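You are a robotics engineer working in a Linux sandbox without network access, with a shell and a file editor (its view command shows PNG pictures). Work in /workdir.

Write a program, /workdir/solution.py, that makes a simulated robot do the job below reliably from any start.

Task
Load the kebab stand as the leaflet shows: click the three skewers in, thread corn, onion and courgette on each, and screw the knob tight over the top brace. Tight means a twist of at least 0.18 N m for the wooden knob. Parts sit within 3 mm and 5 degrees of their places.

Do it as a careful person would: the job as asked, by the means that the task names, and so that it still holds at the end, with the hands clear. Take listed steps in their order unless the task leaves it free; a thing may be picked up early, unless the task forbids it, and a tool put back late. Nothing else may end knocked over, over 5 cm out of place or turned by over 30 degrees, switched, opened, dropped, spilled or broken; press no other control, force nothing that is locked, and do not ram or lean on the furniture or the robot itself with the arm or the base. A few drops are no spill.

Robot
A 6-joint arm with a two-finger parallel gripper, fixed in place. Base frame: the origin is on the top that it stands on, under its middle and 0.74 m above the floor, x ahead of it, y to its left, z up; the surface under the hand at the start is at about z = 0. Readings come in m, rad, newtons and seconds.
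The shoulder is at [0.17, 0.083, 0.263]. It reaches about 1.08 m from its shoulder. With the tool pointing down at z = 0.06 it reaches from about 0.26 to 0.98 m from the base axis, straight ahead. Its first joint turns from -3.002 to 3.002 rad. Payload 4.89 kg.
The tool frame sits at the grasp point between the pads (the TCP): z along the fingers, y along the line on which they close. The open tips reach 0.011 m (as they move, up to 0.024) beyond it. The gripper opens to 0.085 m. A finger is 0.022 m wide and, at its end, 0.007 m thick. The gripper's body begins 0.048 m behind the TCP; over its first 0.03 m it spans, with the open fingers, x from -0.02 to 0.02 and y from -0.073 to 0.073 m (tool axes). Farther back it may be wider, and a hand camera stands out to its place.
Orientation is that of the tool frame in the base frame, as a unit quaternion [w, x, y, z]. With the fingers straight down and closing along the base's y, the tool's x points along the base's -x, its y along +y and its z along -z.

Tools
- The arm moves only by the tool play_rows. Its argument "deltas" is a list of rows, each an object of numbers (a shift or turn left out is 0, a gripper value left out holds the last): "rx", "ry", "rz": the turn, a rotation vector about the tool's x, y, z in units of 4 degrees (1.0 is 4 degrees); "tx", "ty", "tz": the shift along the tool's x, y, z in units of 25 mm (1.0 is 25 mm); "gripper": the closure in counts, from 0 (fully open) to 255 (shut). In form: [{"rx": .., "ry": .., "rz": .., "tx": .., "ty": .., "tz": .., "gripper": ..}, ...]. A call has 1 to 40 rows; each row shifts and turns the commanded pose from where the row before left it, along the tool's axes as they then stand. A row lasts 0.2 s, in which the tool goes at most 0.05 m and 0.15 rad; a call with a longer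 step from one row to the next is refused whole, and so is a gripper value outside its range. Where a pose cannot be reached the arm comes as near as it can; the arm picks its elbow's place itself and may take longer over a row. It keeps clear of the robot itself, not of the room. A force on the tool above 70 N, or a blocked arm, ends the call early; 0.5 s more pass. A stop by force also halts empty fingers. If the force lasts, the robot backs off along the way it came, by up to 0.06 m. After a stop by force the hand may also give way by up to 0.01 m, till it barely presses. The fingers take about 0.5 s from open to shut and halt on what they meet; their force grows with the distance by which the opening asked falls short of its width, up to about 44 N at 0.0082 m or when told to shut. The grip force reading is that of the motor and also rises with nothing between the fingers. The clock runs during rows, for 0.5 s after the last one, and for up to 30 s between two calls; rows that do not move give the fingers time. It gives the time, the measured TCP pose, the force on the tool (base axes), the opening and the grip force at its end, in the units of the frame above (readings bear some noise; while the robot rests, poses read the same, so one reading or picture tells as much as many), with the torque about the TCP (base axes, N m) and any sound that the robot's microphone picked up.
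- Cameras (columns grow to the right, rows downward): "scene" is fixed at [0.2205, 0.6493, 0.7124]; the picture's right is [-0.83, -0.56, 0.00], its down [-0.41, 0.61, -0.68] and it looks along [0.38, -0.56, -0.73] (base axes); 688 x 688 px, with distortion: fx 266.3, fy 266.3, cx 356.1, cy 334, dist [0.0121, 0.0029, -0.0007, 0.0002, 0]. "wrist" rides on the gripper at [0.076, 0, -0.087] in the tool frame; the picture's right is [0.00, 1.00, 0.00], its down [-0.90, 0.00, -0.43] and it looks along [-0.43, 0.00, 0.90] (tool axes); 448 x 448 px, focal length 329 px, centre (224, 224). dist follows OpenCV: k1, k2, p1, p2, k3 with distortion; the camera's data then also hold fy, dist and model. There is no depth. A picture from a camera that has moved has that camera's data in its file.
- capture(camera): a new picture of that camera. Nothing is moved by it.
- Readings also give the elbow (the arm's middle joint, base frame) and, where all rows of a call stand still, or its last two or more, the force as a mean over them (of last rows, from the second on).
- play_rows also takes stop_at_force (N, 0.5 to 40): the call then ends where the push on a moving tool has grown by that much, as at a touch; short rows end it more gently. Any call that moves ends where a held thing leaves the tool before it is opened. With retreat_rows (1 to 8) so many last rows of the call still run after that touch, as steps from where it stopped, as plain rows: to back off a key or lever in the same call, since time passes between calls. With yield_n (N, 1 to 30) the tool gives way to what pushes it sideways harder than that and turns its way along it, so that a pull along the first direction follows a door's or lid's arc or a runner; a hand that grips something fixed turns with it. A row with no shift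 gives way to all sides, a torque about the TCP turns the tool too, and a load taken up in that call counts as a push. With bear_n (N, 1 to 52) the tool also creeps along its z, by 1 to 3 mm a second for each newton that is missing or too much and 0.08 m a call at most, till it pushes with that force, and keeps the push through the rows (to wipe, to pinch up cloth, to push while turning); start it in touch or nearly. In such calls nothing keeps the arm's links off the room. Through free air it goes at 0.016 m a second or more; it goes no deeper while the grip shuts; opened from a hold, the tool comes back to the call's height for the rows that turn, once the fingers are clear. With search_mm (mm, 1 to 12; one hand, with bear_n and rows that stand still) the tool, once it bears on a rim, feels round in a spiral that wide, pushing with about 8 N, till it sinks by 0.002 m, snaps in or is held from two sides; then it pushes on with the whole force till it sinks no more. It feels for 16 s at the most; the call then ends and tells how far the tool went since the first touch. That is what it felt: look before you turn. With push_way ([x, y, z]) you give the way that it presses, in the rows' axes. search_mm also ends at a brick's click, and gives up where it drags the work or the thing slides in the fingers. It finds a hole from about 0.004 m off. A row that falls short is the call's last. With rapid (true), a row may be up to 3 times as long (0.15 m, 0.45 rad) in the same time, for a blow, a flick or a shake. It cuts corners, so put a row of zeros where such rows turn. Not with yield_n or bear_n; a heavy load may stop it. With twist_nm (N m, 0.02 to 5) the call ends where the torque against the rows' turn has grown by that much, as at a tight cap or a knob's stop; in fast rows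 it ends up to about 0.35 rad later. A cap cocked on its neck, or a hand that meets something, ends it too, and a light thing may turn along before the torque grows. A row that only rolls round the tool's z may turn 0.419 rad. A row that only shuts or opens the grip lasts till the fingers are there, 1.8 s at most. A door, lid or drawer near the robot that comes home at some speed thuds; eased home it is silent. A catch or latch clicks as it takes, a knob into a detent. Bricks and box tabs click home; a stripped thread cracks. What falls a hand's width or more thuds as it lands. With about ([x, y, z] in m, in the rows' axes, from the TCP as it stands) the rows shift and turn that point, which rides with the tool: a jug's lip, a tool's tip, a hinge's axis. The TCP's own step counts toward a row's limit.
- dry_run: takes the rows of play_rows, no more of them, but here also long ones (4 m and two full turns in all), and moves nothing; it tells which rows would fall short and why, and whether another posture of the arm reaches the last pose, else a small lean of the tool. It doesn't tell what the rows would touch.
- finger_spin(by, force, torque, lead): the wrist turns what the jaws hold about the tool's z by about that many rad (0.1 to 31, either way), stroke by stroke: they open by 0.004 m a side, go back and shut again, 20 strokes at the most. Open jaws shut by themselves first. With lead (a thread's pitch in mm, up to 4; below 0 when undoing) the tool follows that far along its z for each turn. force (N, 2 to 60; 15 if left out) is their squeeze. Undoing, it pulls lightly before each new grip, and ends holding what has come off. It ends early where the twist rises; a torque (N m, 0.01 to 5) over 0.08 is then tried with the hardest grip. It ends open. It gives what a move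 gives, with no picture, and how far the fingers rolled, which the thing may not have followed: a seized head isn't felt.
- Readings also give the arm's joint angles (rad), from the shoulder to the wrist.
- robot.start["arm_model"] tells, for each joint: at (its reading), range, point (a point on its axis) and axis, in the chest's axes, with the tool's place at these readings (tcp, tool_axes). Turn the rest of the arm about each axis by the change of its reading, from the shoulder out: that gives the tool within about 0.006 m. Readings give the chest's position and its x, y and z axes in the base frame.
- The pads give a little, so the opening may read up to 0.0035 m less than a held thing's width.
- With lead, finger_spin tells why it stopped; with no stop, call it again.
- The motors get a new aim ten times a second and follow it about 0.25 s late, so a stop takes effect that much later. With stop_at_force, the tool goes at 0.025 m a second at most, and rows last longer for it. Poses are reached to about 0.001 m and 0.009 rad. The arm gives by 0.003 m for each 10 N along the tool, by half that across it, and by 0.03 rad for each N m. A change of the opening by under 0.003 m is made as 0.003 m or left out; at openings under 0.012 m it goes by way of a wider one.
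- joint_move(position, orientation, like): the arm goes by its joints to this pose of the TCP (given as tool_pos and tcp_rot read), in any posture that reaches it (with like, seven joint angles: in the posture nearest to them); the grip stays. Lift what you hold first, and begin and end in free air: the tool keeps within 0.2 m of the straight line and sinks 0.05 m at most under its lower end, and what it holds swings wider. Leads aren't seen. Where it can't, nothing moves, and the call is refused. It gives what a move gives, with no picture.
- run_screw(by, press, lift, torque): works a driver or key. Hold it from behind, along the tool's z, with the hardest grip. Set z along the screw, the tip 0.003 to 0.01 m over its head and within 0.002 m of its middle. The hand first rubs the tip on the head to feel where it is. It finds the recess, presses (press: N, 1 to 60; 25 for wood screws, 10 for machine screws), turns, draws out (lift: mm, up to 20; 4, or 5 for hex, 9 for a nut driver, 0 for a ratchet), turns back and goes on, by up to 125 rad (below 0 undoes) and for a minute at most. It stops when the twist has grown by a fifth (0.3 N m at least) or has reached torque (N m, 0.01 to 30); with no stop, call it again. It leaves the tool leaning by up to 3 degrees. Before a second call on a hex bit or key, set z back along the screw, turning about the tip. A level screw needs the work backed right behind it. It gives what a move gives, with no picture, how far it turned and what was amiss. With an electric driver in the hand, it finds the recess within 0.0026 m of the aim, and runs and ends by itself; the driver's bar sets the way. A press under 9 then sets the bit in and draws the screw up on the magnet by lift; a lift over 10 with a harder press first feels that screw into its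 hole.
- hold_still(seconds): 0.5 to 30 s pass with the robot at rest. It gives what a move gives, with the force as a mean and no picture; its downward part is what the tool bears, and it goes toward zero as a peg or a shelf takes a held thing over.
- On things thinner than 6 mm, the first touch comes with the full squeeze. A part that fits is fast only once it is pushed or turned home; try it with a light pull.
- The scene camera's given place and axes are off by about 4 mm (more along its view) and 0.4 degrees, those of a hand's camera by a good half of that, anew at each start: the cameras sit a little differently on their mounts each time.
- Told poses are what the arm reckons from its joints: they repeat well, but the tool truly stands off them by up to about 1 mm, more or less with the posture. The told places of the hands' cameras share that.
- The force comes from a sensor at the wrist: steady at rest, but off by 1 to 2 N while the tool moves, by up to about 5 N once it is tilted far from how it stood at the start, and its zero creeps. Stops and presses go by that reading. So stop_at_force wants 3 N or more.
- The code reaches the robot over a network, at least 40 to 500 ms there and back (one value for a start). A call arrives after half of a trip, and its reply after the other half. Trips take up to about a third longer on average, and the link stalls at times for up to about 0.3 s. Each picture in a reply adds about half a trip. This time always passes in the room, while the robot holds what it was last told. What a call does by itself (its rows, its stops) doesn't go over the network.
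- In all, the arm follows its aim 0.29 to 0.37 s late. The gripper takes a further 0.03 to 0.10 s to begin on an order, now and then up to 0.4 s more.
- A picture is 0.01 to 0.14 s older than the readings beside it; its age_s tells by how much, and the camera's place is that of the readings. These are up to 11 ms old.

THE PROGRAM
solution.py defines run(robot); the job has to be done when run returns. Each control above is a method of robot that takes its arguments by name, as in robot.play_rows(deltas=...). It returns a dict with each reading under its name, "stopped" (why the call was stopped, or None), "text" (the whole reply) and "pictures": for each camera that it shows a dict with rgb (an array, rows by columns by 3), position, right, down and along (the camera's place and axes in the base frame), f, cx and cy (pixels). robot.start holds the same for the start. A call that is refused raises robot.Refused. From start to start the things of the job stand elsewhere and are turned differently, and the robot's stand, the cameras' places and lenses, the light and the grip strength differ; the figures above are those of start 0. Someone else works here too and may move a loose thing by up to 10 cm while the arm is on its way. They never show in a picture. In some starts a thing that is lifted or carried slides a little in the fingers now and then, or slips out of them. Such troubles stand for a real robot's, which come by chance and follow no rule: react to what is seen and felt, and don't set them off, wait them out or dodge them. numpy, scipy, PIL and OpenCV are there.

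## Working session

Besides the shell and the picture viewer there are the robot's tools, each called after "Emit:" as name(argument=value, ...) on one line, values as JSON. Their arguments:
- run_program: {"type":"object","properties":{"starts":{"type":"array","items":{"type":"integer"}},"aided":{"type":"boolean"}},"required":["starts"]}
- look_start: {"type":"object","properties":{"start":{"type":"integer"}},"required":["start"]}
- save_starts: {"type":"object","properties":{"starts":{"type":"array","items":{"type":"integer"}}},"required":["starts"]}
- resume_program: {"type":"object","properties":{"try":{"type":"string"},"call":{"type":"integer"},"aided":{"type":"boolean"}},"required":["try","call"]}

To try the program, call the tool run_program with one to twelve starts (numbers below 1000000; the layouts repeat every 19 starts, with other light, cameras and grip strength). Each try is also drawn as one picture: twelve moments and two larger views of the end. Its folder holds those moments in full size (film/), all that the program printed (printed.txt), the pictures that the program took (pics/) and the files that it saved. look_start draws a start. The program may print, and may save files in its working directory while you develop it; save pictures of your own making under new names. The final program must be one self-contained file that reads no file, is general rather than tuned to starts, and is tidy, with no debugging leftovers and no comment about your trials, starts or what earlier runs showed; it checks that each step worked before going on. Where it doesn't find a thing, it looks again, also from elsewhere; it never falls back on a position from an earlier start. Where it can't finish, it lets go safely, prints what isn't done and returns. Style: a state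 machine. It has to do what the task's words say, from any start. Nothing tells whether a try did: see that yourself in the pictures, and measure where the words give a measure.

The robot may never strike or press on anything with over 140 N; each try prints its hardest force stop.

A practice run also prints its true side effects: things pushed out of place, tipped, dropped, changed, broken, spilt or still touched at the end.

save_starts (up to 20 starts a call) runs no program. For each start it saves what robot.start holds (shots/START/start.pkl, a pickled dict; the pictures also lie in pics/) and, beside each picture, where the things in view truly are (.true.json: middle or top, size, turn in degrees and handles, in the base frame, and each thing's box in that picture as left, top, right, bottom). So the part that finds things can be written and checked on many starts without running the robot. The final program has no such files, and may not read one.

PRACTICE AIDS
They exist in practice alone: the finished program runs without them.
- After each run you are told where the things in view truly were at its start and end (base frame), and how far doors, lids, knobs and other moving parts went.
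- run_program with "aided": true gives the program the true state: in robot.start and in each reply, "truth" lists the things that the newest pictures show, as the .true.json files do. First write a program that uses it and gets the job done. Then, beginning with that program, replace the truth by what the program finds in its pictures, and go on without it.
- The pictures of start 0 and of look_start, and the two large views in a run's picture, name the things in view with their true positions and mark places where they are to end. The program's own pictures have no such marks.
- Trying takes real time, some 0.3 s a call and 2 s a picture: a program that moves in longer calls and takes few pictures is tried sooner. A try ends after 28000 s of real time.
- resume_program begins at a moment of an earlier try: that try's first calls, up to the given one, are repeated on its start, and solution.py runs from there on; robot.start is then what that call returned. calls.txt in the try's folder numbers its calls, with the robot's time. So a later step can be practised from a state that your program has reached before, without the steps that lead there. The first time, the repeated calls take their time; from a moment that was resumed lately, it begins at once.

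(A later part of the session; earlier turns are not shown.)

```bash
cd /workdir && cat src/h_job.py
```

```text
# ---------------------------------------------------------------- what is where

SURVEY_HEIGHT = 0.37
PALM_ON_TIP = SKEWER.seat + ROD - 0.048     # TCP height at which a seated skewer meets the palm
SURE_TWIST, AMPLE_TWIST = 0.22, 0.29        # N m; the job asks for 0.18
PATIENCE = 32               # the effort that one part may take
LOW_LEANS = deg([-62, 30])  # how far the hand can lean close to the table
AWKWARD = 6                 # the cost from which a grasp counts as a last resort
HOVER = 0.065               # the last look at a part is taken from this far above the grasp


class World:
    """The robot's picture of the table, kept up to date with the hand camera."""

    def __init__(self, arm):
        self.arm = arm
        self.room = Room(View(arm.robot.start["pictures"]["scene"]), arm.kin.pivot)
        self.mount, self.bias = np.zeros(6), np.zeros(3)
        self.camera_places = []     # as stated, from the TCP, each with the tool's axes
        self.parts = []         # loose on the table
        self.doubted = []       # strays that a close look did not bear out
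        self.rack = []          # the spots of the skewer rack's holes
        self.stand = None
        self.held = None        # the part in the hand, with its pose in the tool frame

    def pilot(self, without=None):
        """A pilot that knows of everything on the table but one thing."""
        points = [thing.surface() for thing in (self.room, self.stand, *self.parts)
                  if thing and thing is not without]
        for spot in self.rack:
            neighbour = min(self.rack, key=lambda other: abs(norm(other - spot) - RACK_PITCH))
            points.append(Pose(spot, turn(bearing(neighbour - spot) * UP)).point(RACK_TOP))
        return Pilot(self.arm, np.vstack(points), self.held)

    def outward(self, point):
        return bearing(point - self.arm.kin.pivot)

    def carried(self):
        """Where the held part is now."""
        return self.held.pose.carried_by(self.arm.position, self.arm.axes)

    def capture(self):
        picture = self.arm.robot.capture(camera="wrist")["pictures"]["wrist"]
        self.camera_places.append((picture["position"] - self.arm.position, self.arm.axes))
        return View(picture, self.mount, self.bias).without(
            self.arm.position + corners(box) @ self.arm.axes.T for box in finger_boxes(self.arm.gap))

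    def calibrate(self, views):
        """Fit the camera's mounting to views of the empty stand from several sides, after taking
        out the share of its stated place that does not turn with the tool."""
        places, axes = zip(*self.camera_places)
        terms = np.vstack([np.hstack([R, np.eye(3)[:, :2]]) for R in axes])
        self.bias = np.r_[np.linalg.lstsq(terms, np.ravel(places), rcond=None)[0][3:], 0]
        for view in views:
            view.bias = self.bias
        fit = fit_circles(views, self.stand.pose, self.stand.circles(), [0.01, 0.01, 0, 0, 0, 0.1],
                          (0.008, 0.003, 0.0015), self.mount)
        if fit.support[1:].mean() < 0.8:
            raise Setback("the pictures of the stand disagree")
        self.mount, self.stand.pose = fit.mount, fit.pose

    def look(self, poses):
        self.pilot().go(poses)
        return self.capture()

    def note_parts(self, view, centre, half):
        """Bring the list of loose parts up to date round a point; returns those seen."""
        self.room.carve(view)
        view = view.without(self.stand.columns() if self.stand else ())
        found = find_parts(view, Chart(at_height(centre, 0.027), half, 0.0015))

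        def outdated(part):
            colour, clear = view.sample(rings(part.pose.origin, [0.008, 0.012], 12))
            return ((is_table(colour) & clear).mean() > 0.9
                    or any(flat_distance(part.pose.origin, new.pose.origin) < 0.025 for new in found))

        self.parts = [part for part in self.parts if not outdated(part)] + found
        for part in found:
            self.room.exempt(part.pose.origin, 0.075 if part.kind is BRACE else 0.04)
            if part.kind is SKEWER:
                spot = at_height(part.pose.origin, 0)
                self.rack = [old for old in self.rack if norm(old - spot) > 0.025] + [spot]
        return found

    def spot_stray(self, view, centre, half, kind, but=None):
        """Look round a point for a part that has fallen, past all that is known but one thing.
        Returns the picture with these things left out, and the part's pose or None."""
        known = [part.surface() for part in self.parts + self.doubted if part is not but]
        view = view.without(known + self.stand.columns())
        return view, find_stray(view, Chart(at_height(centre, 0.02), half, 0.0015), kind)

    def note_stand(self, view, centre, half):
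        """Measure the stand where it was, or else search round a point; true if it is seen."""
        stand = self.stand or Stand(Pose(np.zeros(3)))
        pose = ((self.stand and fit_stand(view, stand, stand.pose))
                or find_stand(view, stand, centre, half))
        if pose:
            self.stand, stand.pose = stand, pose
            self.room.exempt(pose.origin, TRAY_RADIUS + 0.02)
        return bool(pose)

    def lacks(self, kinds):
        have = [part.kind for part in self.parts]
        return any(have.count(kind) < kinds.count(kind) for kind in kinds)

    def sweep(self, todo, height, swerve, lost=None):
        """Look over the table, outwards from what is known, until the stand, the parts to do and
        what is round them have been seen. A part of the `lost` kind may lie in any way."""
        room, arm = self.room, self.arm
        reach = flat_distance(room.ground, arm.kin.pivot)
        unseen, untried = room.table & (reach > 0.2) & (reach < 1.05), room.table & (reach > 0.28)
        for _ in range(30):
            if self.stand:
                unseen &= flat_distance(room.ground, self.stand.pose.origin) < 0.7
            known = [thing.pose.origin for thing in (self.stand, *self.parts) if thing]
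            wanted = unseen
            if self.stand and not self.lacks(todo):
                wanted = unseen & ~room.seen & (flat_distance(room.ground[:, :, None], known).min(-1) < 0.15)
            gain = room.chart.ring_mean(wanted, 0, height / 2) * untried
            if gain.max() < 0.03:
                return
            gain *= np.exp(-flat_distance(room.ground, arm.p) / 0.8
                           - flat_distance(room.ground, np.mean(known or [room.middle], 0)) / 0.4)
            target = room.ground[np.unravel_index(gain.argmax(), gain.shape)]
            untried &= flat_distance(room.ground, target) > 0.1
            unseen &= flat_distance(room.ground, target) > 0.1
            try:
                view = self.look(viewpoints(target, self.outward(target) + swerve, height, deg(16)))
            except NoWay:
                unseen &= flat_distance(room.ground, target) > height / 2
                continue
            self.note_stand(view, target, 0.33)
            self.note_parts(view, target, 0.33)
            if self.stand and lost and lost.shades and self.lacks([lost] * todo.count(lost)):
                _, pose = self.spot_stray(view, target, 0.3, lost)
                self.parts += [Part(lost, pose, stray=True)] if pose else []
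            unseen &= ~view.without(self.stand.columns() if self.stand else ()).covers(room.ground)

    def past_load(self, view):
        """A picture without what the held part covers."""
        return view.without(surface(self.carried(), [cylinder])
                            for cylinder in (self.held.kind.body if self.held else ()))

    def watch_stand(self, heading):
        """Look down on the stand and measure it; returns the picture."""
        hang = -(self.held.surface() @ TOOL_DOWN)[:, 2].min() if self.held else 0.025
        for swerve, lift in ((0, 0), (0.6, 0.1), (-0.6, 0.15), (0, 0)):
            before = at_height(self.stand.pose.origin, 0.05)
            view = self.look(viewpoints(before, heading + swerve, POST_TOP + 0.03 + hang + lift, deg(8)))
            if (self.note_stand(self.past_load(view), before, 0.25)
                    and flat_distance(self.stand.pose.origin, before) < 0.03):
                return view
        raise Setback("the stand is not to be seen")

    def confirm_stand(self):
        """Before the hand lets go: is the stand still under it?"""
        fit = fit_circles([self.past_load(self.capture())], self.stand.pose, self.stand.circles(),
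                          [0.003, 0.003, 0, 0, 0, 0.03])
        _say("confirm", fit.support.round(2), (fit.pose.origin - self.stand.pose.origin).round(4))
        if fit.support[0] < 0.4 or norm(fit.pose.origin - self.stand.pose.origin) > 0.005:
            raise Setback("the stand has moved")


# ---------------------------------------------------------------- the job

State = enum.Enum("State", "SURVEY CALIBRATE CHOOSE LOCATE APPROACH EXAMINE LOOK_ROUND GRASP SET_DOWN CARRY "
                           "PLUG_IN REGRIP CLICK_IN THREAD_ON SEAT_BRACE SCREW_ON UNSCREW TIGHTEN "
                           "VERIFY INSPECT RECOVER GIVE_UP FINISH DONE")
FITTING = {SKEWER: State.PLUG_IN, BRACE: State.SEAT_BRACE, KNOB: State.SCREW_ON,
           **dict.fromkeys(SLICES, State.THREAD_ON)}
EFFORT = {State.SURVEY: 4, State.LOCATE: 1, State.EXAMINE: 1, State.RECOVER: 1}    # every loop has one


def heading_of(R):
    return bearing(R[:, 1]) - np.pi / 2


def pinch(kind, pose, heading, lean=0.0, cant=0.0):
    """The tool pose that grips a part across its axis, leaning so far from that axis."""
    R = swing(pose.axis) @ attitude(heading, lean, cant)
    return pose.point((kind.grip - 0.012 + 0.008 * abs(np.sin(lean))) * UP) - 0.012 * R[:, 2], R


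def ways_down(kind, lean):
    """How a part gripped with this lean can be put on the table: (cost, the tool's lean).
    Standing is best; a skewer can only lie."""
    ways = [(4, wrap(lean + side)) for side in deg([-90, 90])] + [(0, lean)] * (kind is not SKEWER)
    return [(cost + 15 * abs(goal - np.clip(goal, *LOW_LEANS)), np.clip(goal, *LOW_LEANS))
            for cost, goal in ways]


class Job:
    """The state machine: each state is the method of its name and returns the next state."""

    def __init__(self, robot):
        self.arm = Arm(robot)
        self.world = World(self.arm)
        self.calibrated = False
        self.surveys = 0
        self.effort = 0             # since the last part went on
        self.failed = None          # the state of the last setback
        self.hemmed_in = False      # was that for lack of a way?
        self.misses = 0             # of the place on the stand, with the present grip
        self.part = None            # the one being fetched
        self.sightings = []         # of that part: (picture, pose)
        self.grasp_pose = None
        self.fumbles = []           # grasp poses that failed since the last part went on
        self.place = None           # on the stand
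        self.rise = 0.0             # of a part that sits loose there, above its seat
        self.twist = 0.0            # to which the knob was tightened

    def run(self, state=State.SURVEY):
        while state is not State.DONE:
            try:
                state = getattr(self, state.name.lower())()
            except Setback as why:
                print(f"{state.name.lower()}: {why}")
                self.failed, self.hemmed_in = state, isinstance(why, NoWay)
                state = State.RECOVER
            self.effort += EFFORT.get(state, 0)
            if state in EFFORT and self.effort > PATIENCE:
                state = State.GIVE_UP

    def still_to_load(self):
        done = len(self.world.stand.loads) if self.world.stand else 0
        return [kind for kind in LEAFLET_ORDER for _ in range(kind.count)][done:]

    def survey(self):
        """Find the stand and the parts, and see what is round them."""
        arm, world = self.arm, self.world
        todo = self.still_to_load()

        arm.line(world.pilot().over(arm.p, arm.R, max(arm.p[2], SURVEY_HEIGHT)))
        arm.settle()
        world.sweep(todo, SURVEY_HEIGHT - 0.045 * (-self.surveys % 3), (0, 0, 1.5, -1.5)[self.surveys % 4],
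                    lost=todo[0] if self.surveys else None)
        self.surveys += 1
        if not world.stand or todo[0] not in [part.kind for part in world.parts]:
            world.doubted.clear()
            raise Setback(f"no {todo[0].name if world.stand else 'stand'} was found")
        return State.CHOOSE

    def calibrate(self):
        """Find how the camera really sits on the hand, from all sides of the empty stand."""
        world, stand = self.world, self.world.stand
        views = []
        for swerve, height in ((0, SURVEY_HEIGHT), (-115, 0.215), (0, 0.215), (115, 0.215)):
            centre = at_height(stand.pose.origin, SOCKET_TOP)
            views.append(world.look(viewpoints(centre, world.outward(centre) + deg(swerve), height)))
            if not world.note_stand(views[-1], centre, 0.25):
                raise Setback("the stand is not where it was")
        world.calibrate(views)
        self.calibrated = True
        return State.CHOOSE

    def choose(self):
        """Take up the leaflet's next step."""
        world, todo = self.world, self.still_to_load()
        if not todo:
            return State.FINISH
        parts = [part for part in world.parts if part.kind is todo[0]]
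        if not parts or not world.stand:
            return State.INSPECT if self.calibrated else State.SURVEY
        if not self.calibrated:
            return State.CALIBRATE
        strays = [part for part in parts if part.stray]
        if strays:
            self.part = strays[-1]
            return State.EXAMINE
        self.part = min(parts, key=lambda part: next(self.grasps(part), [np.inf])[0])
        return State.LOCATE

    def rank_grasps(self, part, options, way_up):
        def fumbled(p, R):
            return sum(norm(p - q) < 0.02 and np.trace(R.T @ S) > 2.8 for q, S in self.fumbles)

        options = [(cost + 3 * fumbled(p, R), p, R) for cost, p, R in options]
        return self.world.pilot(without=part).rank(options, part.kind.width + 0.018, HOVER * way_up)

    def grasps(self, part):
        """Ways to grip a part that stands, best first: (cost, p, R)."""
        outward = self.world.outward(part.pose.origin)
        options = [(abs(lean) / deg(25) + 0.5 * (lean != 0) + 0.1 * abs(wrap(heading - outward)),
                    *pinch(part.kind, part.pose, heading, lean))
                   for heading, lean in itertools.product(HEADINGS, LEANS)]
        yield from itertools.takewhile(lambda option: option[0] < AWKWARD,
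                                       self.rank_grasps(part, options, part.pose.axis))
        yield from self.awkward_grasps(part)

    def awkward_grasps(self, part):
        """Ways to grip a part that has fallen or is hemmed in; best are those that let the hand
< truncated lines 292-419 >
...ht()
        arm.line(arm.p + 0.04 * way_up, step=0.012)
        askew = np.arccos(np.clip(-pose.axis[2], -1, 1))
        if kind is SKEWER:
            return State.CARRY if askew < deg(65) else State.SET_DOWN
        square = askew < deg(3 if kind is KNOB else 31) and abs(pose.axis[1]) < 0.05
        return State.CARRY if square and not part.stray else State.SET_DOWN

    def squeeze(self, kind):
        """Close the fingers on a part; on food, gently."""
        self.arm.jaws(kind.width - (0.006 if kind in SLICES else 0.009))
        if not self.arm.holds(kind.width):
            raise Setback(f"the fingers closed to {self.arm.gap:.4f} m on the {kind.name}")

    def try_weight(self):
        """Raise the held part a little, and let go of it if the stand comes along."""
        arm = self.arm
        arm.line(arm.p + 0.008 * UP, step=0.004, rest=3)
        if arm.force[2] < -7:
            arm.line(arm.p - 0.008 * UP, step=0.004)
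            self.release()
            raise Setback("the part is fast in the stand")

    def lean(self):
        """How far the hand leans from the axis of the part that it holds."""
        axis = self.world.held.pose.axis
        return np.arctan2(-axis[0], -axis[2])

    def tool_pose(self, pose):
        """Where the tool has to be for the held part to have this pose."""
        held = self.world.held.pose
        R = pose.axes @ held.axes.T
        return pose.origin - R @ held.origin, R

    def lower(self, z, force, step=0.005):
        """Feel the held part down to a height; returns by how much it stays above it."""
        arm = self.arm
        origin = self.world.held.pose.carried_by(arm.p, arm.R).origin
        arm.feel(arm.p + (z - origin[2]) * UP, force, step)
        return self.world.carried().origin[2] - z

    def insert(self, z, slack, step):
        """Feel the held part down to within `slack` of a height. When it has missed before,
        feel round for the hole as well."""
        arm, world = self.arm, self.world
        short = self.lower(z, 12, step)
        if short > slack and self.misses:
            arm.call("play_rows", deltas=[{}], bear_n=8, search_mm=5, push_way=(-UP @ arm.R).tolist())
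            arm.lose_track()
            short = world.carried().origin[2] - z
        if short > slack:
            self.misses += 1
            raise Setback(f"the {world.held.kind.name} did not go into its place")
        if abs(self.lean()) < deg(20):
            world.confirm_stand()

    def release(self, kind=None):
        """Open the fingers and lift them clear."""
        arm, world = self.arm, self.world
        arm.jaws((kind or world.held.kind).width + 0.014)
        world.held = None
        arm.line(world.pilot().over(arm.p, arm.R, arm.p[2] + 0.08), step=0.025)

    def set_down(self):
        """Put the held part on a free spot in easy reach, to be gripped afresh."""
        arm, world, held = self.arm, self.world, self.world.held
        kind, room, pilot = held.kind, world.room, world.pilot()
        free = ndimage.binary_erosion(room.bare & room.table, iterations=6)
        reach = flat_distance(room.ground, arm.kin.pivot)
        spots = room.ground[free & (reach > 0.38) & (reach < 0.82)]
        if not len(spots):
            raise Setback("no free spot is known")
        nearest = KDTree(pilot.obstacles).query
        space = np.minimum(nearest(spots + 0.015 * UP)[0], nearest(spots + 0.14 * UP)[0] - 0.06).clip(max=0.1)
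        chance = 0.002 * self.effort * np.random.default_rng(self.effort).random(len(spots))
        strain = np.maximum(abs(flat_distance(spots, arm.kin.pivot) - 0.57) - 0.11, 0)
        spot = spots[np.argmax(space + chance - 0.5 * strain - 0.05 * flat_distance(spots, arm.p))]
        options = []
        for (cost, lean), heading in itertools.product(ways_down(kind, self.lean()), HEADINGS):
            R = attitude(heading, lean, held.pose.axis[1] / 2)    # the pads may have squared it up
            rise = -lowest_point(kind, R @ held.pose.origin, R @ held.pose.axis)
            options.append((cost + norm(rotvec(arm.R.T @ R)) / 5, spot + rise * UP, R))
        p, R = pilot.reach(pilot.rank(options, kind.width + 0.014, HOVER * UP), 0.025 * UP)
        arm.feel(p - 0.006 * UP, 4, 0.003)
        pose = held.pose.carried_by(p, R)
        lying = pose.tilt > deg(30)
        self.part = Part(kind, pose if lying else Pose(at_height(pose.origin, kind.top)), lying)
        world.parts.append(self.part)
        self.release()
        return State.EXAMINE if lying else State.LOCATE

    def placings(self):
        """Ways to hold the part over a place that is ready for it, best first: (cost, p, R)."""
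        world, stand, kind = self.world, self.world.stand, self.world.held.kind
        yaws = np.arange(3) * 2 * np.pi / 3 if kind is BRACE else HEADINGS
        seat = stand.seat(kind, self.place)
        inward = bearing(stand.pose.origin - seat.origin)
        options = []
        for yaw in yaws:
            p, R = self.tool_pose(seat.changed(np.r_[0, 0, 0, yaw * UP]))
            cost = 0.1 * abs(self.arm.kin.frame(p, R)[3])
            if self.place is not None:
                cost += 0.2 * abs(wrap(heading_of(R) - inward))
            options.append((cost, p + (self.lowest(kind) - kind.seat) * UP, R))
        return world.pilot().rank(options, kind.width + 0.014, 0.08 * UP)

    def carry(self):
        """Bring the part over its place, measuring the stand on the way."""
        arm, world, stand = self.arm, self.world, self.world.stand
        kind = world.held.kind
        self.place = stand.free_places(kind)[0]
        _, _, R = next(self.placings(), (0, 0, arm.R))
        view = world.watch_stand(heading_of(R))
        self.check_grip(view)
        rise = POST_TOP + 0.012 + kind.depth - self.lowest(kind)
        world.pilot().reach(self.placings(), rise * UP)
        return FITTING[kind]

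    def lowest(self, kind):
        """How far down the hand can bring a part before a skewer's point meets the palm."""
        return max(kind.seat, PALM_ON_TIP + 0.005 - kind.grip) if kind in SLICES else kind.seat

    def check_grip(self, view):
        """Allow for the part having slid in the fingers."""
        arm, world = self.arm, self.world
        if not arm.holds(world.held.kind.width):
            raise Setback(f"the {world.held.kind.name} has slipped out")
        expected = world.carried()
        seen = fit_held(view, world.held.kind, expected)
        if seen and (expected.origin - seen.origin) @ expected.axis > 0.002:
            _say("slid", (expected.origin - seen.origin).round(4))
            world.held.pose = seen.seen_from(arm.position, arm.axes)

    def plug_in(self):
        """Put the skewer's peg into its socket."""
        self.arm.sounds.clear()
        if self.lower(SOCKET_TOP + PEG + 0.012, 6) > 0.004:
            self.misses += 1
            raise Setback("the skewer met something above its socket")
        self.insert(SKEWER.seat - 0.003, 0.011, 0.003)
        if abs(self.lean()) < deg(3):
            return State.CLICK_IN
        self.release()
        self.rise = 0.006
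        return State.REGRIP

    def regrip(self):
        """Take a part that sits loose in its place from straight above."""
        arm, world, stand, kind = self.arm, self.world, self.world.stand, self.still_to_load()[0]
        pose = stand.seat(kind, self.place).changed(np.r_[self.rise * UP, 0, 0, 0])
        inward = bearing(stand.pose.origin - pose.origin)
        arm.jaws(kind.width + 0.022)
        p, _ = world.pilot().reach([(0, *pinch(kind, pose, inward + way)) for way in (0, np.pi)], 0.08 * UP)
        arm.feel(p, 7)
        self.squeeze(kind)
        arm.sounds.clear()
        world.held = Part(kind, pose.seen_from(arm.position, arm.axes))
        return State.CLICK_IN if kind is SKEWER else FITTING[kind]

    def click_in(self):
        """Press on the skewer's point with the palm till it clicks, or proves to be home."""
        arm = self.arm
        for depth in np.arange(0.014, 0.032, 0.003):
            if (arm.heard("snap", "click") or arm.force[2] > 55
                    or arm.follow(arm.straight(at_height(arm.p, PALM_ON_TIP - depth), arm.R, 0.004))):
                break
        home = arm.heard("snap", "click") or arm.force[2] > 45 and abs(arm.position[2] - PALM_ON_TIP) < 0.002
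        arm.follow(arm.straight(at_height(arm.p, max(arm.position[2], PALM_ON_TIP)), arm.R, 0.01))
        if not home:
            self.misses += 1
            raise Setback("the skewer did not click in")
        self.release()
        if arm.heard("pop"):
            raise Setback("the skewer sprang out of its catch")
        return State.VERIFY

    def thread_on(self):
        """Lower the slice over the skewer as far as the palm allows, and let it slide home."""
        kind = self.world.held.kind
        lowest = self.lowest(kind) + 0.001
        self.insert(lowest, SKEWER.seat + ROD + kind.depth - 0.016 - lowest, 0.005)
        self.release()
        return State.VERIFY

    def seat_brace(self):
        """Lower the hub over the post, and the three eyes over the skewers."""
        self.insert(BRACE.seat - 0.003, 0.011, 0.003)
        self.release()
        return State.VERIFY

    def screw_on(self):
        """Set the knob on the post and spin it down until it meets the brace."""
        arm, world = self.arm, self.world
        rise = self.lower(KNOB.seat, 5, 0.003)
        _say("knob rise", rise)
        if rise > 0.012:
            self.misses += 1
            raise Setback("the knob did not go onto the post")
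        world.confirm_stand()
        world.held, rolled, stopped = None, 0.0, None
        while rolled < 2 * THREAD and not stopped:
            stopped = arm.call("finger_spin", by=24, force=20, torque=0.07, lead=THREAD_PITCH)
            arm.lose_track()
            rolled += arm.reading["fingers rolled"]
        expected = min(THREAD, 2 * np.pi * 1000 * rise / THREAD_PITCH)
        return State.TIGHTEN if stopped and rolled > expected - 11 else State.UNSCREW

    def unscrew(self):
        """The knob binds early or turns for ever: take it off, to start afresh."""
        arm, world = self.arm, self.world
        for _ in range(2):
            arm.call("finger_spin", by=-24, force=20, lead=-THREAD_PITCH)
            arm.lose_track()
            if arm.holds(KNOB.width):
                world.held = Part(KNOB, Pose(KNOB.grip * UP, TOOL_DOWN))
                break
        self.misses += 2
        raise Setback("the knob did not take the thread")

    def tighten(self):
        """Turn the knob on with the hardest grip, pressing down so that the stand stays put."""
        arm = self.arm
        arm.line(at_height(arm.p, KNOB.seat + KNOB.grip), arm.R @ turn(-arm.roll * UP))
        slack, twists, self.twist = arm.twist(), [0.0], 0.0
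        arm.jaws(0)
        arm.line(arm.p - 0.004 * UP)
        while self.twist < AMPLE_TWIST and len(twists) - np.argmax(twists) < 5 and len(twists) < 20:
            arm.line(arm.p, arm.R @ turn(deg(7) * UP))
            twists.append(arm.twist() - slack)
            self.twist = max(self.twist, np.mean(twists[-2:]))
        _say("twists", np.round(twists, 2).tolist())
        arm.line(arm.p + 0.004 * UP)
        arm.jaws(KNOB.width + 0.014)
        if self.twist < SURE_TWIST:
            raise Setback(f"the knob took only {self.twist:.2f} N m")
        self.release(KNOB)
        return State.VERIFY

    def verify(self):
        """Look whether the part sits where it should."""
        world, stand, kind = self.world, self.world.stand, self.still_to_load()[0]
        stand.loads.append((kind, self.place))
        for swerve in (0, 1.0, -1.0):
            try:
                view = world.watch_stand(heading_of(self.arm.R) + swerve)
            except Setback:
                break
            rise = height_over_seat(view, kind, stand.seat(kind, self.place))
            _say("rise", rise)
            if rise is not None and (rise < 0.004 or kind in (CORN, ONION)):
                self.effort = 0
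                self.fumbles.clear()
                return State.CHOOSE
        stand.loads.pop()
        raise Setback(f"the {kind.name} does not sit in its place")

    def inspect(self):
        """A part has gone astray: see first whether it is on the stand."""
        world, stand, kind = self.world, self.world.stand, self.still_to_load()[0]
        with contextlib.suppress(Setback):
            view = world.watch_stand(world.outward(stand.pose.origin) + np.sin(self.effort))
            for self.place in stand.free_places(kind):
                self.rise = height_over_seat(view, kind, stand.seat(kind, self.place))
                _say("inspect", self.place, self.rise)
                if self.rise is not None:
                    return State.VERIFY if kind in (CORN, ONION) else State.REGRIP
        return State.SURVEY

    def back_out(self):
        """Lift the hand clear, opening it unless it holds a part."""
        arm, world = self.arm, self.world
        if world.held and not arm.holds(world.held.kind.width):
            world.held = None
        if not world.held:
            arm.jaws(min(arm.gap + 0.016, 0.085) if arm.gap > 0.01 else 0.03)
        arm.lose_track()
        if world.held:
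            self.try_weight()
        hang = -(world.held.surface() @ arm.R.T)[:, 2].min() if world.held else 0.025
        arm.line(world.pilot().over(arm.p, arm.R, max(arm.p[2], POST_TOP + 0.02 + hang)), step=0.02)
        arm.settle()

    def recover(self):
        """Go on with the part if it is still in the hand; look for it at once if it fell."""
        world = self.world
        self.back_out()
        if world.held:
            return State.SET_DOWN if self.misses > 1 or self.failed is State.SET_DOWN else State.CARRY
        if self.failed is State.TIGHTEN:
            return State.TIGHTEN
        if self.hemmed_in and self.failed in (State.APPROACH, State.EXAMINE):
            return State.LOOK_ROUND
        todo = self.still_to_load()
        astray = self.calibrated and world.lacks([kind for kind in todo if kind is todo[0]])
        return State.INSPECT if astray else State.CHOOSE

    def give_up(self):
        """Put down whatever is held, and tell what is left."""
        for _ in range(3):
            try:
                self.back_out()
                if self.world.held:
                    self.set_down()
                break
            except Setback as why:
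                print(f"giving up: {why}")
                self.effort += 1
        print("Not done:", ", ".join(kind.name for kind in self.still_to_load()) or "moving clear")
        return State.DONE

    def finish(self):
        """Take the hand well clear."""
        arm = self.arm
        arm.line(self.world.pilot().over(arm.p, arm.R, SURVEY_HEIGHT))
        print(f"The stand is loaded; the knob was tightened to {self.twist:.2f} N m.")
        return State.DONE


def run(robot):
    Job(robot).run()
```

Emit:
resume_program(try="034_start50", call=584, aided=true)

```text
start 50: the program ran to its end; ended at 1446 s after 101 calls; force stops 0; side effects: none; picture: runs/035_start50/film.png
truly, at the start (base frame, m): kebab stand middle [0.625, -0.28, 0.078], turned -180.0 degrees; corn wheel middle [0.478, -0.204, 0.023], turned 180.0 degrees; corn wheel middle [0.281, -0.269, 0.02], turned -147.0 degrees; corn wheel middle [0.274, -0.191, 0.019], turned -128.0 degrees; onion slice middle [0.388, -0.185, 0.02], turned -90.0 degrees; onion slice middle [0.573, -0.09, 0.012], turned 91.0 degrees; onion slice middle [0.471, -0.103, 0.012], turned -134.0 degrees; courgette slice middle [0.409, -0.264, 0.022], turned -26.0 degrees; courgette slice middle [0.317, -0.458, 0.014], turned 57.0 degrees; courgette slice middle [0.213, -0.381, 0.014], turned -168.0 degrees; top brace middle [0.852, -0.18, 0.009], turned -125.0 degrees; steel skewer middle [0.766, -0.314, 0.078], turned -157.0 degrees; steel skewer middle [0.787, -0.365, 0.078], turned -157.0 degrees; steel skewer middle [0.809, -0.415, 0.078], turned -157.0 degrees; vegetable board middle [0.403, -0.28, 0.004], turned 180.0 degrees; chorizo sausage middle [0.168, -0.175, 0.02],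 turned -85.0 degrees
truly, at the end (base frame, m): kebab stand middle [0.627, -0.281, 0.078], turned 180.0 degrees; corn wheel middle [0.672, -0.308, 0.049], turned 17.0 degrees; corn wheel middle [0.627, -0.228, 0.049], turned 155.0 degrees; corn wheel middle [0.581, -0.307, 0.049], turned -75.0 degrees; onion slice middle [0.627, -0.228, 0.076], turned -151.0 degrees; onion slice middle [0.673, -0.308, 0.076], turned -97.0 degrees; onion slice middle [0.58, -0.308, 0.076], turned -94.0 degrees; courgette slice middle [0.627, -0.228, 0.102], turned -77.0 degrees; courgette slice middle [0.673, -0.308, 0.102], turned -83.0 degrees; courgette slice middle [0.58, -0.308, 0.102], turned -69.0 degrees; top brace middle [0.627, -0.268, 0.138], turned 179.0 degrees; steel skewer middle [0.581, -0.308, 0.08], turned -77.0 degrees; steel skewer middle [0.627, -0.228, 0.08], turned 137.0 degrees; steel skewer middle [0.673, -0.308, 0.08], turned 29.0 degrees; wooden knob middle [0.627, -0.281, 0.163], turned -99.0 degrees; skewer block middle [0.787, -0.365, 0.012], turned -157.0 degrees
8)] 0.02
0 0.11 0.09 0.07 -44.8 -45.0 [(-51.0, 0.163), (-180.0, 0.078)] (-51.0, 0.163) 0.0316
1 0.13 0.11 0.07 -51.9 -51.9 [(-58.0, 0.163), (-180.0, 0.078)] (-58.0, 0.163) 0.0316
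2 0.16 0.13 0.09 -58.9 -59.1 [(-65.0, 0.163), (-180.0, 0.078)] (-65.0, 0.163) 0.0316
3 0.19 0.15 0.06 -66.0 -66.3 [(-72.0, 0.163), (-180.0, 0.078)] (-72.0, 0.163) 0.0316
4 0.24 0.16 0.11 -72.6 -72.9 [(-78.0, 0.163), (-180.0, 0.078)] (-78.0, 0.163) 0.0316
5 0.3 0.21 0.14 -79.4 -79.8 [(-85.0, 0.163), (180.0, 0.078)] (-85.0, 0.163) 0.0316
6 0.33 0.23 0.16 -86.7 -87.1 [(-90.0, 0.163), (180.0, 0.078)] (-90.0, 0.163) 0.032
7 0.25 0.18 0.12 -93.6 -94.0 [(-90.0, 0.163), (180.0, 0.078)] (-90.0, 0.163) 0.032
8 0.24 0.18 0.14 -100.7 -101.0 [(-90.0, 0.163), (180.0, 0.078)] (-90.0, 0.163) 0.0312
9 0.39 0.25 0.16 -107.5 -107.8 [(-93.0, 0.163), (180.0, 0.078)] (-94.0, 0.163) 0.0316
10 0.36 0.25 0.17 -114.6 -115.0 [(-97.0, 0.163), (180.0, 0.078)] (-97.0, 0.163) 0.0316
11 0.29 0.2 0.14 -121.9 -122.2 [(-97.0, 0.163), (180.0, 0.078)] (-97.0, 0.163) 0.032
12 0.17 0.12 0.11 -129.1 -129.1 [(-98.0, 0.163), (180.0, 0.078)] (-98.0, 0.163) 0.0316
13 0.43 0.28 0.17 -135.5 -136.0 [(-98.0, 0.163), (180.0, 0.078)] (-98.0, 0.163) 0.0316
14 0.32 0.22 0.15 -142.6 -142.8 [(-98.0, 0.163), (180.0, 0.078)] (-99.0, 0.163) 0.0316
15 0.19 0.02 -0.01 -150.2 -150.3 [(-99.0, 0.163), (180.0, 0.078)] (-99.0, 0.163) 0.0316
16 0.37 0.23 0.16 -156.6 -157.0 [(-99.0, 0.163), (180.0, 0.078)] (-99.0, 0.163) 0.0312
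17 0.35 0.21 0.15 -163.6 -164.0 [(-99.0, 0.163), (180.0, 0.078)] (-99.0, 0.163) 0.0316
[(-99.0, 0.163), (180.0, 0.078)]
t: 1421.8 tool_pos: [0.6268, -0.2811, 0.1772] tcp_rot: [0.0, 0.991, 0.134, -0.01] ft_force: [-1.1, 1.2, 0.6] mean force: [-1.15, 1.34, 0.44] ft_torque: [-0.13, -0.16, 0.01] finger_gap: 0.0472 finger_force: 0.1 joint angles: [-0.668, 0.483, 0.0, 1.679, 2.149, 1.587, 2.206] elbow: [0.2189, -0.1172, 0.6391] chest position: [0.0002, -0.0, 0.2631] chest axes: [[1.0, 0.0, 0.0], [0.0, 1.0, 0.0], [0.0, 0.0, 1.0]] fingers rol
[(-99.0, 0.163), (180.0, 0.078)]
t: 1445.3 tool_pos: [0.6269, -0.281, 0.1774] tcp_rot: [-0.005, 0.398, 0.917, -0.001] ft_force: [-1.1, 1.4, 0.6] mean force: [-1.13, 1.36, 0.8] ft_torque: [-0.19, -0.17, 0.01] finger_gap: 0.0472 finger_force: 0.0 joint angles: [-0.672, 0.48, 0.0, 1.686, 2.155, 1.576, 0.148] elbow: [0.218, -0.1169, 0.6401] chest position: [0.0002, -0.0, 0.2631] chest axes: [[1.0, 0.0, 0.0], [0.0, 1.0, 0.0], [0.0, 0.0, 1.0]] fingers rol
[(-99.0, 0.163), (180.0, 0.078)]
loads 13
```

```bash
cd /workdir && sed -n 288,422p src/h_job.py; cat src/c_arm.py
```

```text
        yield from self.awkward_grasps(part)

    def awkward_grasps(self, part):
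        """Ways to grip a part that has fallen or is hemmed in; best are those that let the hand
        bring it upright."""
        kind, options = part.kind, []
        floor = lowest_point(kind, part.pose.origin, part.pose.axis)
        fingers = np.vstack([corners(box) for box in finger_boxes(kind.width)])
        overturned = part.pose.changed(np.r_[-kind.depth * UP, np.pi, 0, 0])
        for pose, heading, lean, cant in itertools.product(
                [part.pose] + [overturned] * (kind in SLICES), HEADINGS, deg(np.arange(-180, 180, 10)),
                [0] if kind is SKEWER else deg([0, -12, 12, -24, 24])):
            p, R = pinch(kind, pose, bearing(pose.axis) + heading, lean, cant)
            slope = np.arccos(np.clip(-R[2, 2], -1, 1))
            if slope < deg(67) and abs(R[2, 1]) < 0.5:
                lift = max(0, floor + 0.002 - (p + fingers @ R.T)[:, 2].min())
                cost = (5 * (abs(lean) > deg(61)) + 1.5 * (lean < deg(-5)) if kind is SKEWER
                        else min(ways_down(kind, lean))[0])
                cost += 0.7 * slope ** 2 + 0.5 * min(lean ** 2, 1) + 3 * abs(R[2, 1]) + 10 * abs(cant)
                options.append((AWKWARD + cost + lift / 0.015, p + lift * UP, R))
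        return self.rank_grasps(part, options, UP)

    def sight_part(self, view):
        """Find the wanted part in a picture, wherever it has got to."""
        old = self.part
        found = [part for part in self.world.note_parts(view, old.pose.origin, 0.15)
                 if part.kind is old.kind]
        if not found and old.kind is BRACE and old in self.world.parts:
            found = [old] * bool(fit_part([view], BRACE, old.pose, 0.003, 0.05))
        if not found:
            return False
        self.part = min(found, key=lambda part: flat_distance(part.pose.origin, old.pose.origin))
        if flat_distance(self.part.pose.origin, old.pose.origin) > 0.015:
            self.sightings = []
        self.sightings.append((view, self.part.pose))
        return True

    def locate(self):
        """Look down on the part, and from elsewhere if it does not show."""
        world, centre = self.world, self.part.pose.origin
        _, _, R = next(self.grasps(self.part), (0, 0, attitude(world.outward(centre))))
        self.sightings = []
        for swerve, height, side in ((0, 0.20, 0.05), (0.8, 0.28, -0.06), (-0.8, 0.28, 0.06)):
            if self.sight_part(world.look(viewpoints(centre, heading_of(R) + swerve, height, deg(5), side))):
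                return State.APPROACH
            if self.part not in world.parts:
                break
        return self.think_again()

    def think_again(self):
        """The part does not show as expected: it has gone, or else it no longer stands."""
        if self.part in self.world.parts and self.part.kind.shades:
            return State.EXAMINE
        self.world.parts = [part for part in self.world.parts if part is not self.part]
        raise Setback(f"the {self.part.kind.name} is not where it was")

    def approach(self):
        """Hover over the part in line with the grasp, and measure it from there."""
        arm, world, kind = self.arm, self.world, self.part.kind
        arm.jaws(kind.width + 0.018)
        if len(self.sightings) < 2 and kind in SLICES:
            self.part.pose = Pose(self.part.pose.origin)
        for _ in range(4):
            planned = self.part.pose
            p, R = world.pilot().reach(self.grasps(self.part), HOVER * planned.axis)
            if not self.sight_part(world.capture()):
                return self.think_again()
            if len(self.sightings) < 2:
                return State.LOCATE
            pose = measure_part(*zip(*self.sightings), kind)
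            if not pose or pose.origin[2] > kind.top + 0.03:
                return self.think_again()
            self.part.pose = pose
            change = swing(pose.axis) @ swing(planned.axis).T
            self.grasp_pose = pose.origin + change @ (p - planned.origin), change @ R
            if (norm(pose.origin - planned.origin) < 0.012 and norm(pose.axis - planned.axis) < deg(4)
                    and arm.can_follow([self.grasp_pose])):
                return State.GRASP
        raise Setback(f"the {kind.name} does not keep still")

    def examine(self):
        """Measure a fallen part from three sides, and bring the hand over it."""
        world, part, kind = self.world, self.part, self.part.kind
        self.arm.jaws(kind.width + 0.018)
        centre, sightings = np.mean(part.surface(), 0), []
        for swerve in deg([0, -115, 115]) + 0.5 * np.sin(self.effort - 1):
            view = world.look(viewpoints(centre, world.outward(centre) + swerve, 0.17, deg(17)))
            world.note_stand(view, centre, 0.2)
            view, pose = world.spot_stray(view, centre, 0.11, kind, but=part)
            if pose:
                sightings.append((view, pose))
                centre = np.mean(surface(pose, kind.body), 0)
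        pose = measure_stray(*zip(*sightings), kind) if len(sightings) > 1 else None
        if not pose:
            world.parts.remove(part)
            world.doubted.append(part)
            raise Setback(f"a close look did not show the {kind.name}")
        part.pose, part.stray = pose, True
        _say("stray", _truth_of(part))
        self.grasp_pose = world.pilot().reach(self.awkward_grasps(part), HOVER * UP)
        return State.GRASP

    def look_round(self):
        """The part seems hemmed in: see from more sides how much room there is."""
        world, centre = self.world, self.part.pose.origin
        for swerve in deg([-100, -55, 55, 100]) + 0.5 * np.sin(self.effort - 1):
            with contextlib.suppress(NoWay):
                world.room.carve(world.look(viewpoints(centre, world.outward(centre) + swerve, 0.36, deg(30))))
        return State.CHOOSE

    def grasp(self):
        """Feel down to the part, grip it and lift it."""
        arm, world, part = self.arm, self.world, self.part
        kind, way_up = part.kind, UP if part.stray else part.pose.axis
        p, R = self.grasp_pose
        self.fumbles.append((p, R))
        arm.line(p + (0.060 if kind is SKEWER else 0.045) * way_up, R)
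        if arm.feel(p, 7):
            if norm(arm.position - p) > 0.01:
                raise Setback(f"the fingers met something on the way to the {kind.name}")
            arm.line(arm.p + 0.003 * way_up)
        self.squeeze(kind)
        self.fumbles.pop()
        pose = part.pose.seen_from(arm.position, arm.axes)
        if kind in SLICES and pose.axis[2] > 0:
            pose = pose.changed(np.r_[-kind.depth * UP, np.pi, 0, 0])
        pose.origin[1] = 0
        world.held = Part(kind, pose, part.stray)
        world.parts.remove(part)
        self.misses = 0
        if part.stray:
            self.try_weight()
        arm.line(arm.p + 0.04 * way_up, step=0.012)
        askew = np.arccos(np.clip(-pose.axis[2], -1, 1))
        if kind is SKEWER:

# ---------------------------------------------------------------- the arm

class Setback(Exception):
    """A step did not work out; the state machine decides what to try next."""


class NoWay(Setback):
    """No clear path was found, and the arm has not moved."""


class Kinematics:
    """Closed-form posture of the arm (elbow up), from the robot's own description."""

    def __init__(self, start):
        model = start["arm_model"]
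        points, axes = np.array(model["point"]), np.array(model["axis"])
        self.pivot = np.array(start["chest position"]) + points[0]
        side = axes[1]

        def in_plane(v):
            return norm(v - (v @ side) * side)

        self.upper = in_plane(points[3] - points[1])
        self.fore = in_plane(points[4] - points[3])
        self.offset = (points[5] - points[0]) @ side
        self.wrist = (points[6] - points[5]) @ np.cross(side, -axes[6])
        self.hand = (np.array(model["tcp"]) - points[5]) @ axes[6]
        self.bend_range = model["range"][3]
        self.roll_limit = model["range"][6][1]

    def frame(self, p, R):
        """The wrist's centre, the first joint's angle and the last joint's."""
        centre = p - self.hand * R[:, 2]
        out = centre - self.pivot
        pan = bearing(out) - np.arcsin(min(1.0, self.offset / norm(out[:2])))
        back = unit(np.cross(level(pan + np.pi / 2), R[:, 2]))
        return centre, pan, back, np.arctan2(R[:, 0] @ np.cross(R[:, 2], back), R[:, 0] @ back)

    def links(self, p, R):
        """Points along the wrist and the forearm, or None for a pose out of reach."""
        centre, pan, back, roll = self.frame(p, R)
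        knuckle = centre + abs(self.wrist) * back
        end = knuckle - self.offset * level(pan + np.pi / 2)
        span = norm(end - self.pivot)
        bend = np.arccos(np.clip((span ** 2 - self.upper ** 2 - self.fore ** 2)
                                 / (2 * self.upper * self.fore), -1, 1))
        if (not self.bend_range[0] + 0.28 < bend < self.bend_range[1] - 0.03
                or abs(roll) > self.roll_limit - 0.12 or (end - self.pivot) @ level(pan) < 0.06):
            return None
        along = (end - self.pivot) / span
        rise = np.arcsin(self.fore * np.sin(bend) / span)
        elbow = self.pivot + turn(-rise * level(pan + np.pi / 2)) @ along * self.upper
        return np.vstack([np.linspace(centre, knuckle, 3), np.linspace(knuckle, end, 4),
                          np.linspace(end, elbow, 10)])


class Arm:
    """Moves the tool and keeps track of the commanded pose (p, R)."""

    def __init__(self, robot):
        self.robot = robot
        self.kin = Kinematics(robot.start)
        self.reading = robot.start
        self.sounds = []
        self.p, self.R = self.position, self.axes

    @property
    def position(self):
        return np.array(self.reading["tool_pos"], float)

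    @property
    def axes(self):
        return Rotation.from_quat(np.roll(self.reading["tcp_rot"], -1)).as_matrix()

    @property
    def force(self):
        return np.array(self.reading.get("mean force", self.reading["ft_force"]), float)

    @property
    def gap(self):
        return self.reading["finger_gap"]

    @property
    def roll(self):
        return self.kin.frame(self.p, self.R)[3]

    def call(self, control, **arguments):
        try:
            self.reading = getattr(self.robot, control)(**arguments)
        except self.robot.Refused as why:
            raise Setback(f"{control} was refused: {why}") from why
        if self.reading.get("heard"):
            self.sounds.append(str(self.reading["heard"]))
        if "left the tool" in (self.reading["stopped"] or ""):
            self.lose_track()
            raise Setback("the part has slipped out")
        return self.reading["stopped"]

    def heard(self, *words):
        return any(word in sound for sound in self.sounds for word in words)

    def lose_track(self):
        """After a call that steers by itself, the measured pose stands in for the commanded."""
        self.p, self.R = self.position, self.axes

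    def settle(self):
        """In free air: take out the drift that relative moves have left."""
        quaternion = np.roll(Rotation.from_matrix(self.R).as_quat(), 1)
        self.call("joint_move", position=self.p.tolist(), orientation=quaternion.tolist(),
                  like=list(self.reading["joint angles"]))

    def rows(self, path):
        rows, p, R = [], self.p, self.R
        for q, S in path:
            step = np.r_[R.T @ (q - p) / 0.025, rotvec(R.T @ S) / deg(4)]
            rows.append(dict(zip(("tx", "ty", "tz", "rx", "ry", "rz"), step.tolist())))
            p, R = q, S
        return rows

    def straight(self, p, R, step, start=None):
        p0, R0 = start or (self.p, self.R)
        spin = rotvec(R0.T @ R)
        n = int(np.ceil(max(norm(p - p0) / step, norm(spin) / 0.14) - 1e-4))
        return [(p0 + (p - p0) * s, R0 @ turn(spin * s)) for s in np.arange(1, n + 1) / n]

    def around(self, p, R, start=None, step=0.04, spin=0.14):
        """A path that circles the first joint and never rolls the wrist through its stop."""
        def coordinates(p, R):
            centre, pan, _, roll = self.kin.frame(p, R)
            out = centre - self.kin.pivot
            tilt = turn([0, 0, -pan]) @ R @ turn([0, 0, -roll]) @ TOOL_DOWN
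            return np.r_[pan, roll, turn([0, 0, -pan]) @ out, rotvec(tilt)]

        def pose(c):
            pan = turn([0, 0, c[0]])
            R = pan @ turn(c[5:]) @ TOOL_DOWN @ turn([0, 0, c[1]])
            return self.kin.pivot + pan @ c[2:5] + self.kin.hand * R[:, 2], R

        first = start or (self.p, self.R)
        a, b = coordinates(*first), coordinates(p, R)
        for n in itertools.count(max(1, int(norm(p - first[0]) / step))):
            path = [pose(a + (b - a) * s) for s in np.arange(1, n + 1) / n]
            if all(norm(v[0] - u[0]) <= step and norm(rotvec(u[1].T @ v[1])) <= spin
                   for u, v in zip([first] + path, path)):
                return path

    def follow(self, path, rest=0, **options):
        """Play a path; returns why it stopped, if it did."""
        while path:
            part, path = path[:38], path[38:]
            origin = self.p
            stopped = self.call("play_rows", deltas=self.rows(part) + [{}] * (0 if path else rest),
                                **options)
            self.p, self.R = part[-1]
            if not stopped and re.search("out of reach|short by", self.reading["text"]):
                self.lose_track()
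                raise Setback("a pose was out of reach")
            if stopped and "as was asked" in stopped and norm(self.p - origin) > 1e-6:
                way = unit(self.p - origin)
                self.p = origin + way * ((self.position - origin) @ way)
            elif stopped:
                self.lose_track()
            if stopped:
                return stopped
        return None

    def move(self, path, rest=0):
        """Follow a path through free air."""
        stopped = self.follow(path, rest)
        if stopped or norm(self.position - self.p) > 0.01:
            self.lose_track()
            raise Setback(f"a move did not arrive: {stopped or 'it fell short'}")

    def line(self, p, R=None, step=0.04, rest=0):
        self.move(self.straight(p, self.R if R is None else R, step), rest)

    def feel(self, p, force, step=0.005):
        """Go towards p until the push has grown by `force`; true at a touch."""
        return bool(self.follow(self.straight(p, self.R, step), stop_at_force=force))

    def can_follow(self, path):
        thinned = path[::-int(np.ceil(len(path) / 40))][::-1]
        try:
            return "fall short" not in self.robot.dry_run(deltas=self.rows(thinned))["text"]
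        except self.robot.Refused:
            return False

    def holds(self, width):
        """Do the fingers squeeze something about this wide?"""
        return self.reading["finger_force"] > 5 and max(width - 0.006, 0.001) < self.gap < width + 0.003

    def twist(self):
        """The steady torque against a turn about the tool's z."""
        readings = []
        for _ in range(3):
            self.call("hold_still", seconds=0.5)
            readings.append(-self.axes[:, 2] @ self.reading["ft_torque"])
        return np.mean(readings)

    def jaws(self, opening):
        counts = int(np.clip(round(255 * (1 - opening / 0.085)), 0, 255))
        self.call("play_rows", deltas=[{"gripper": counts}])
```

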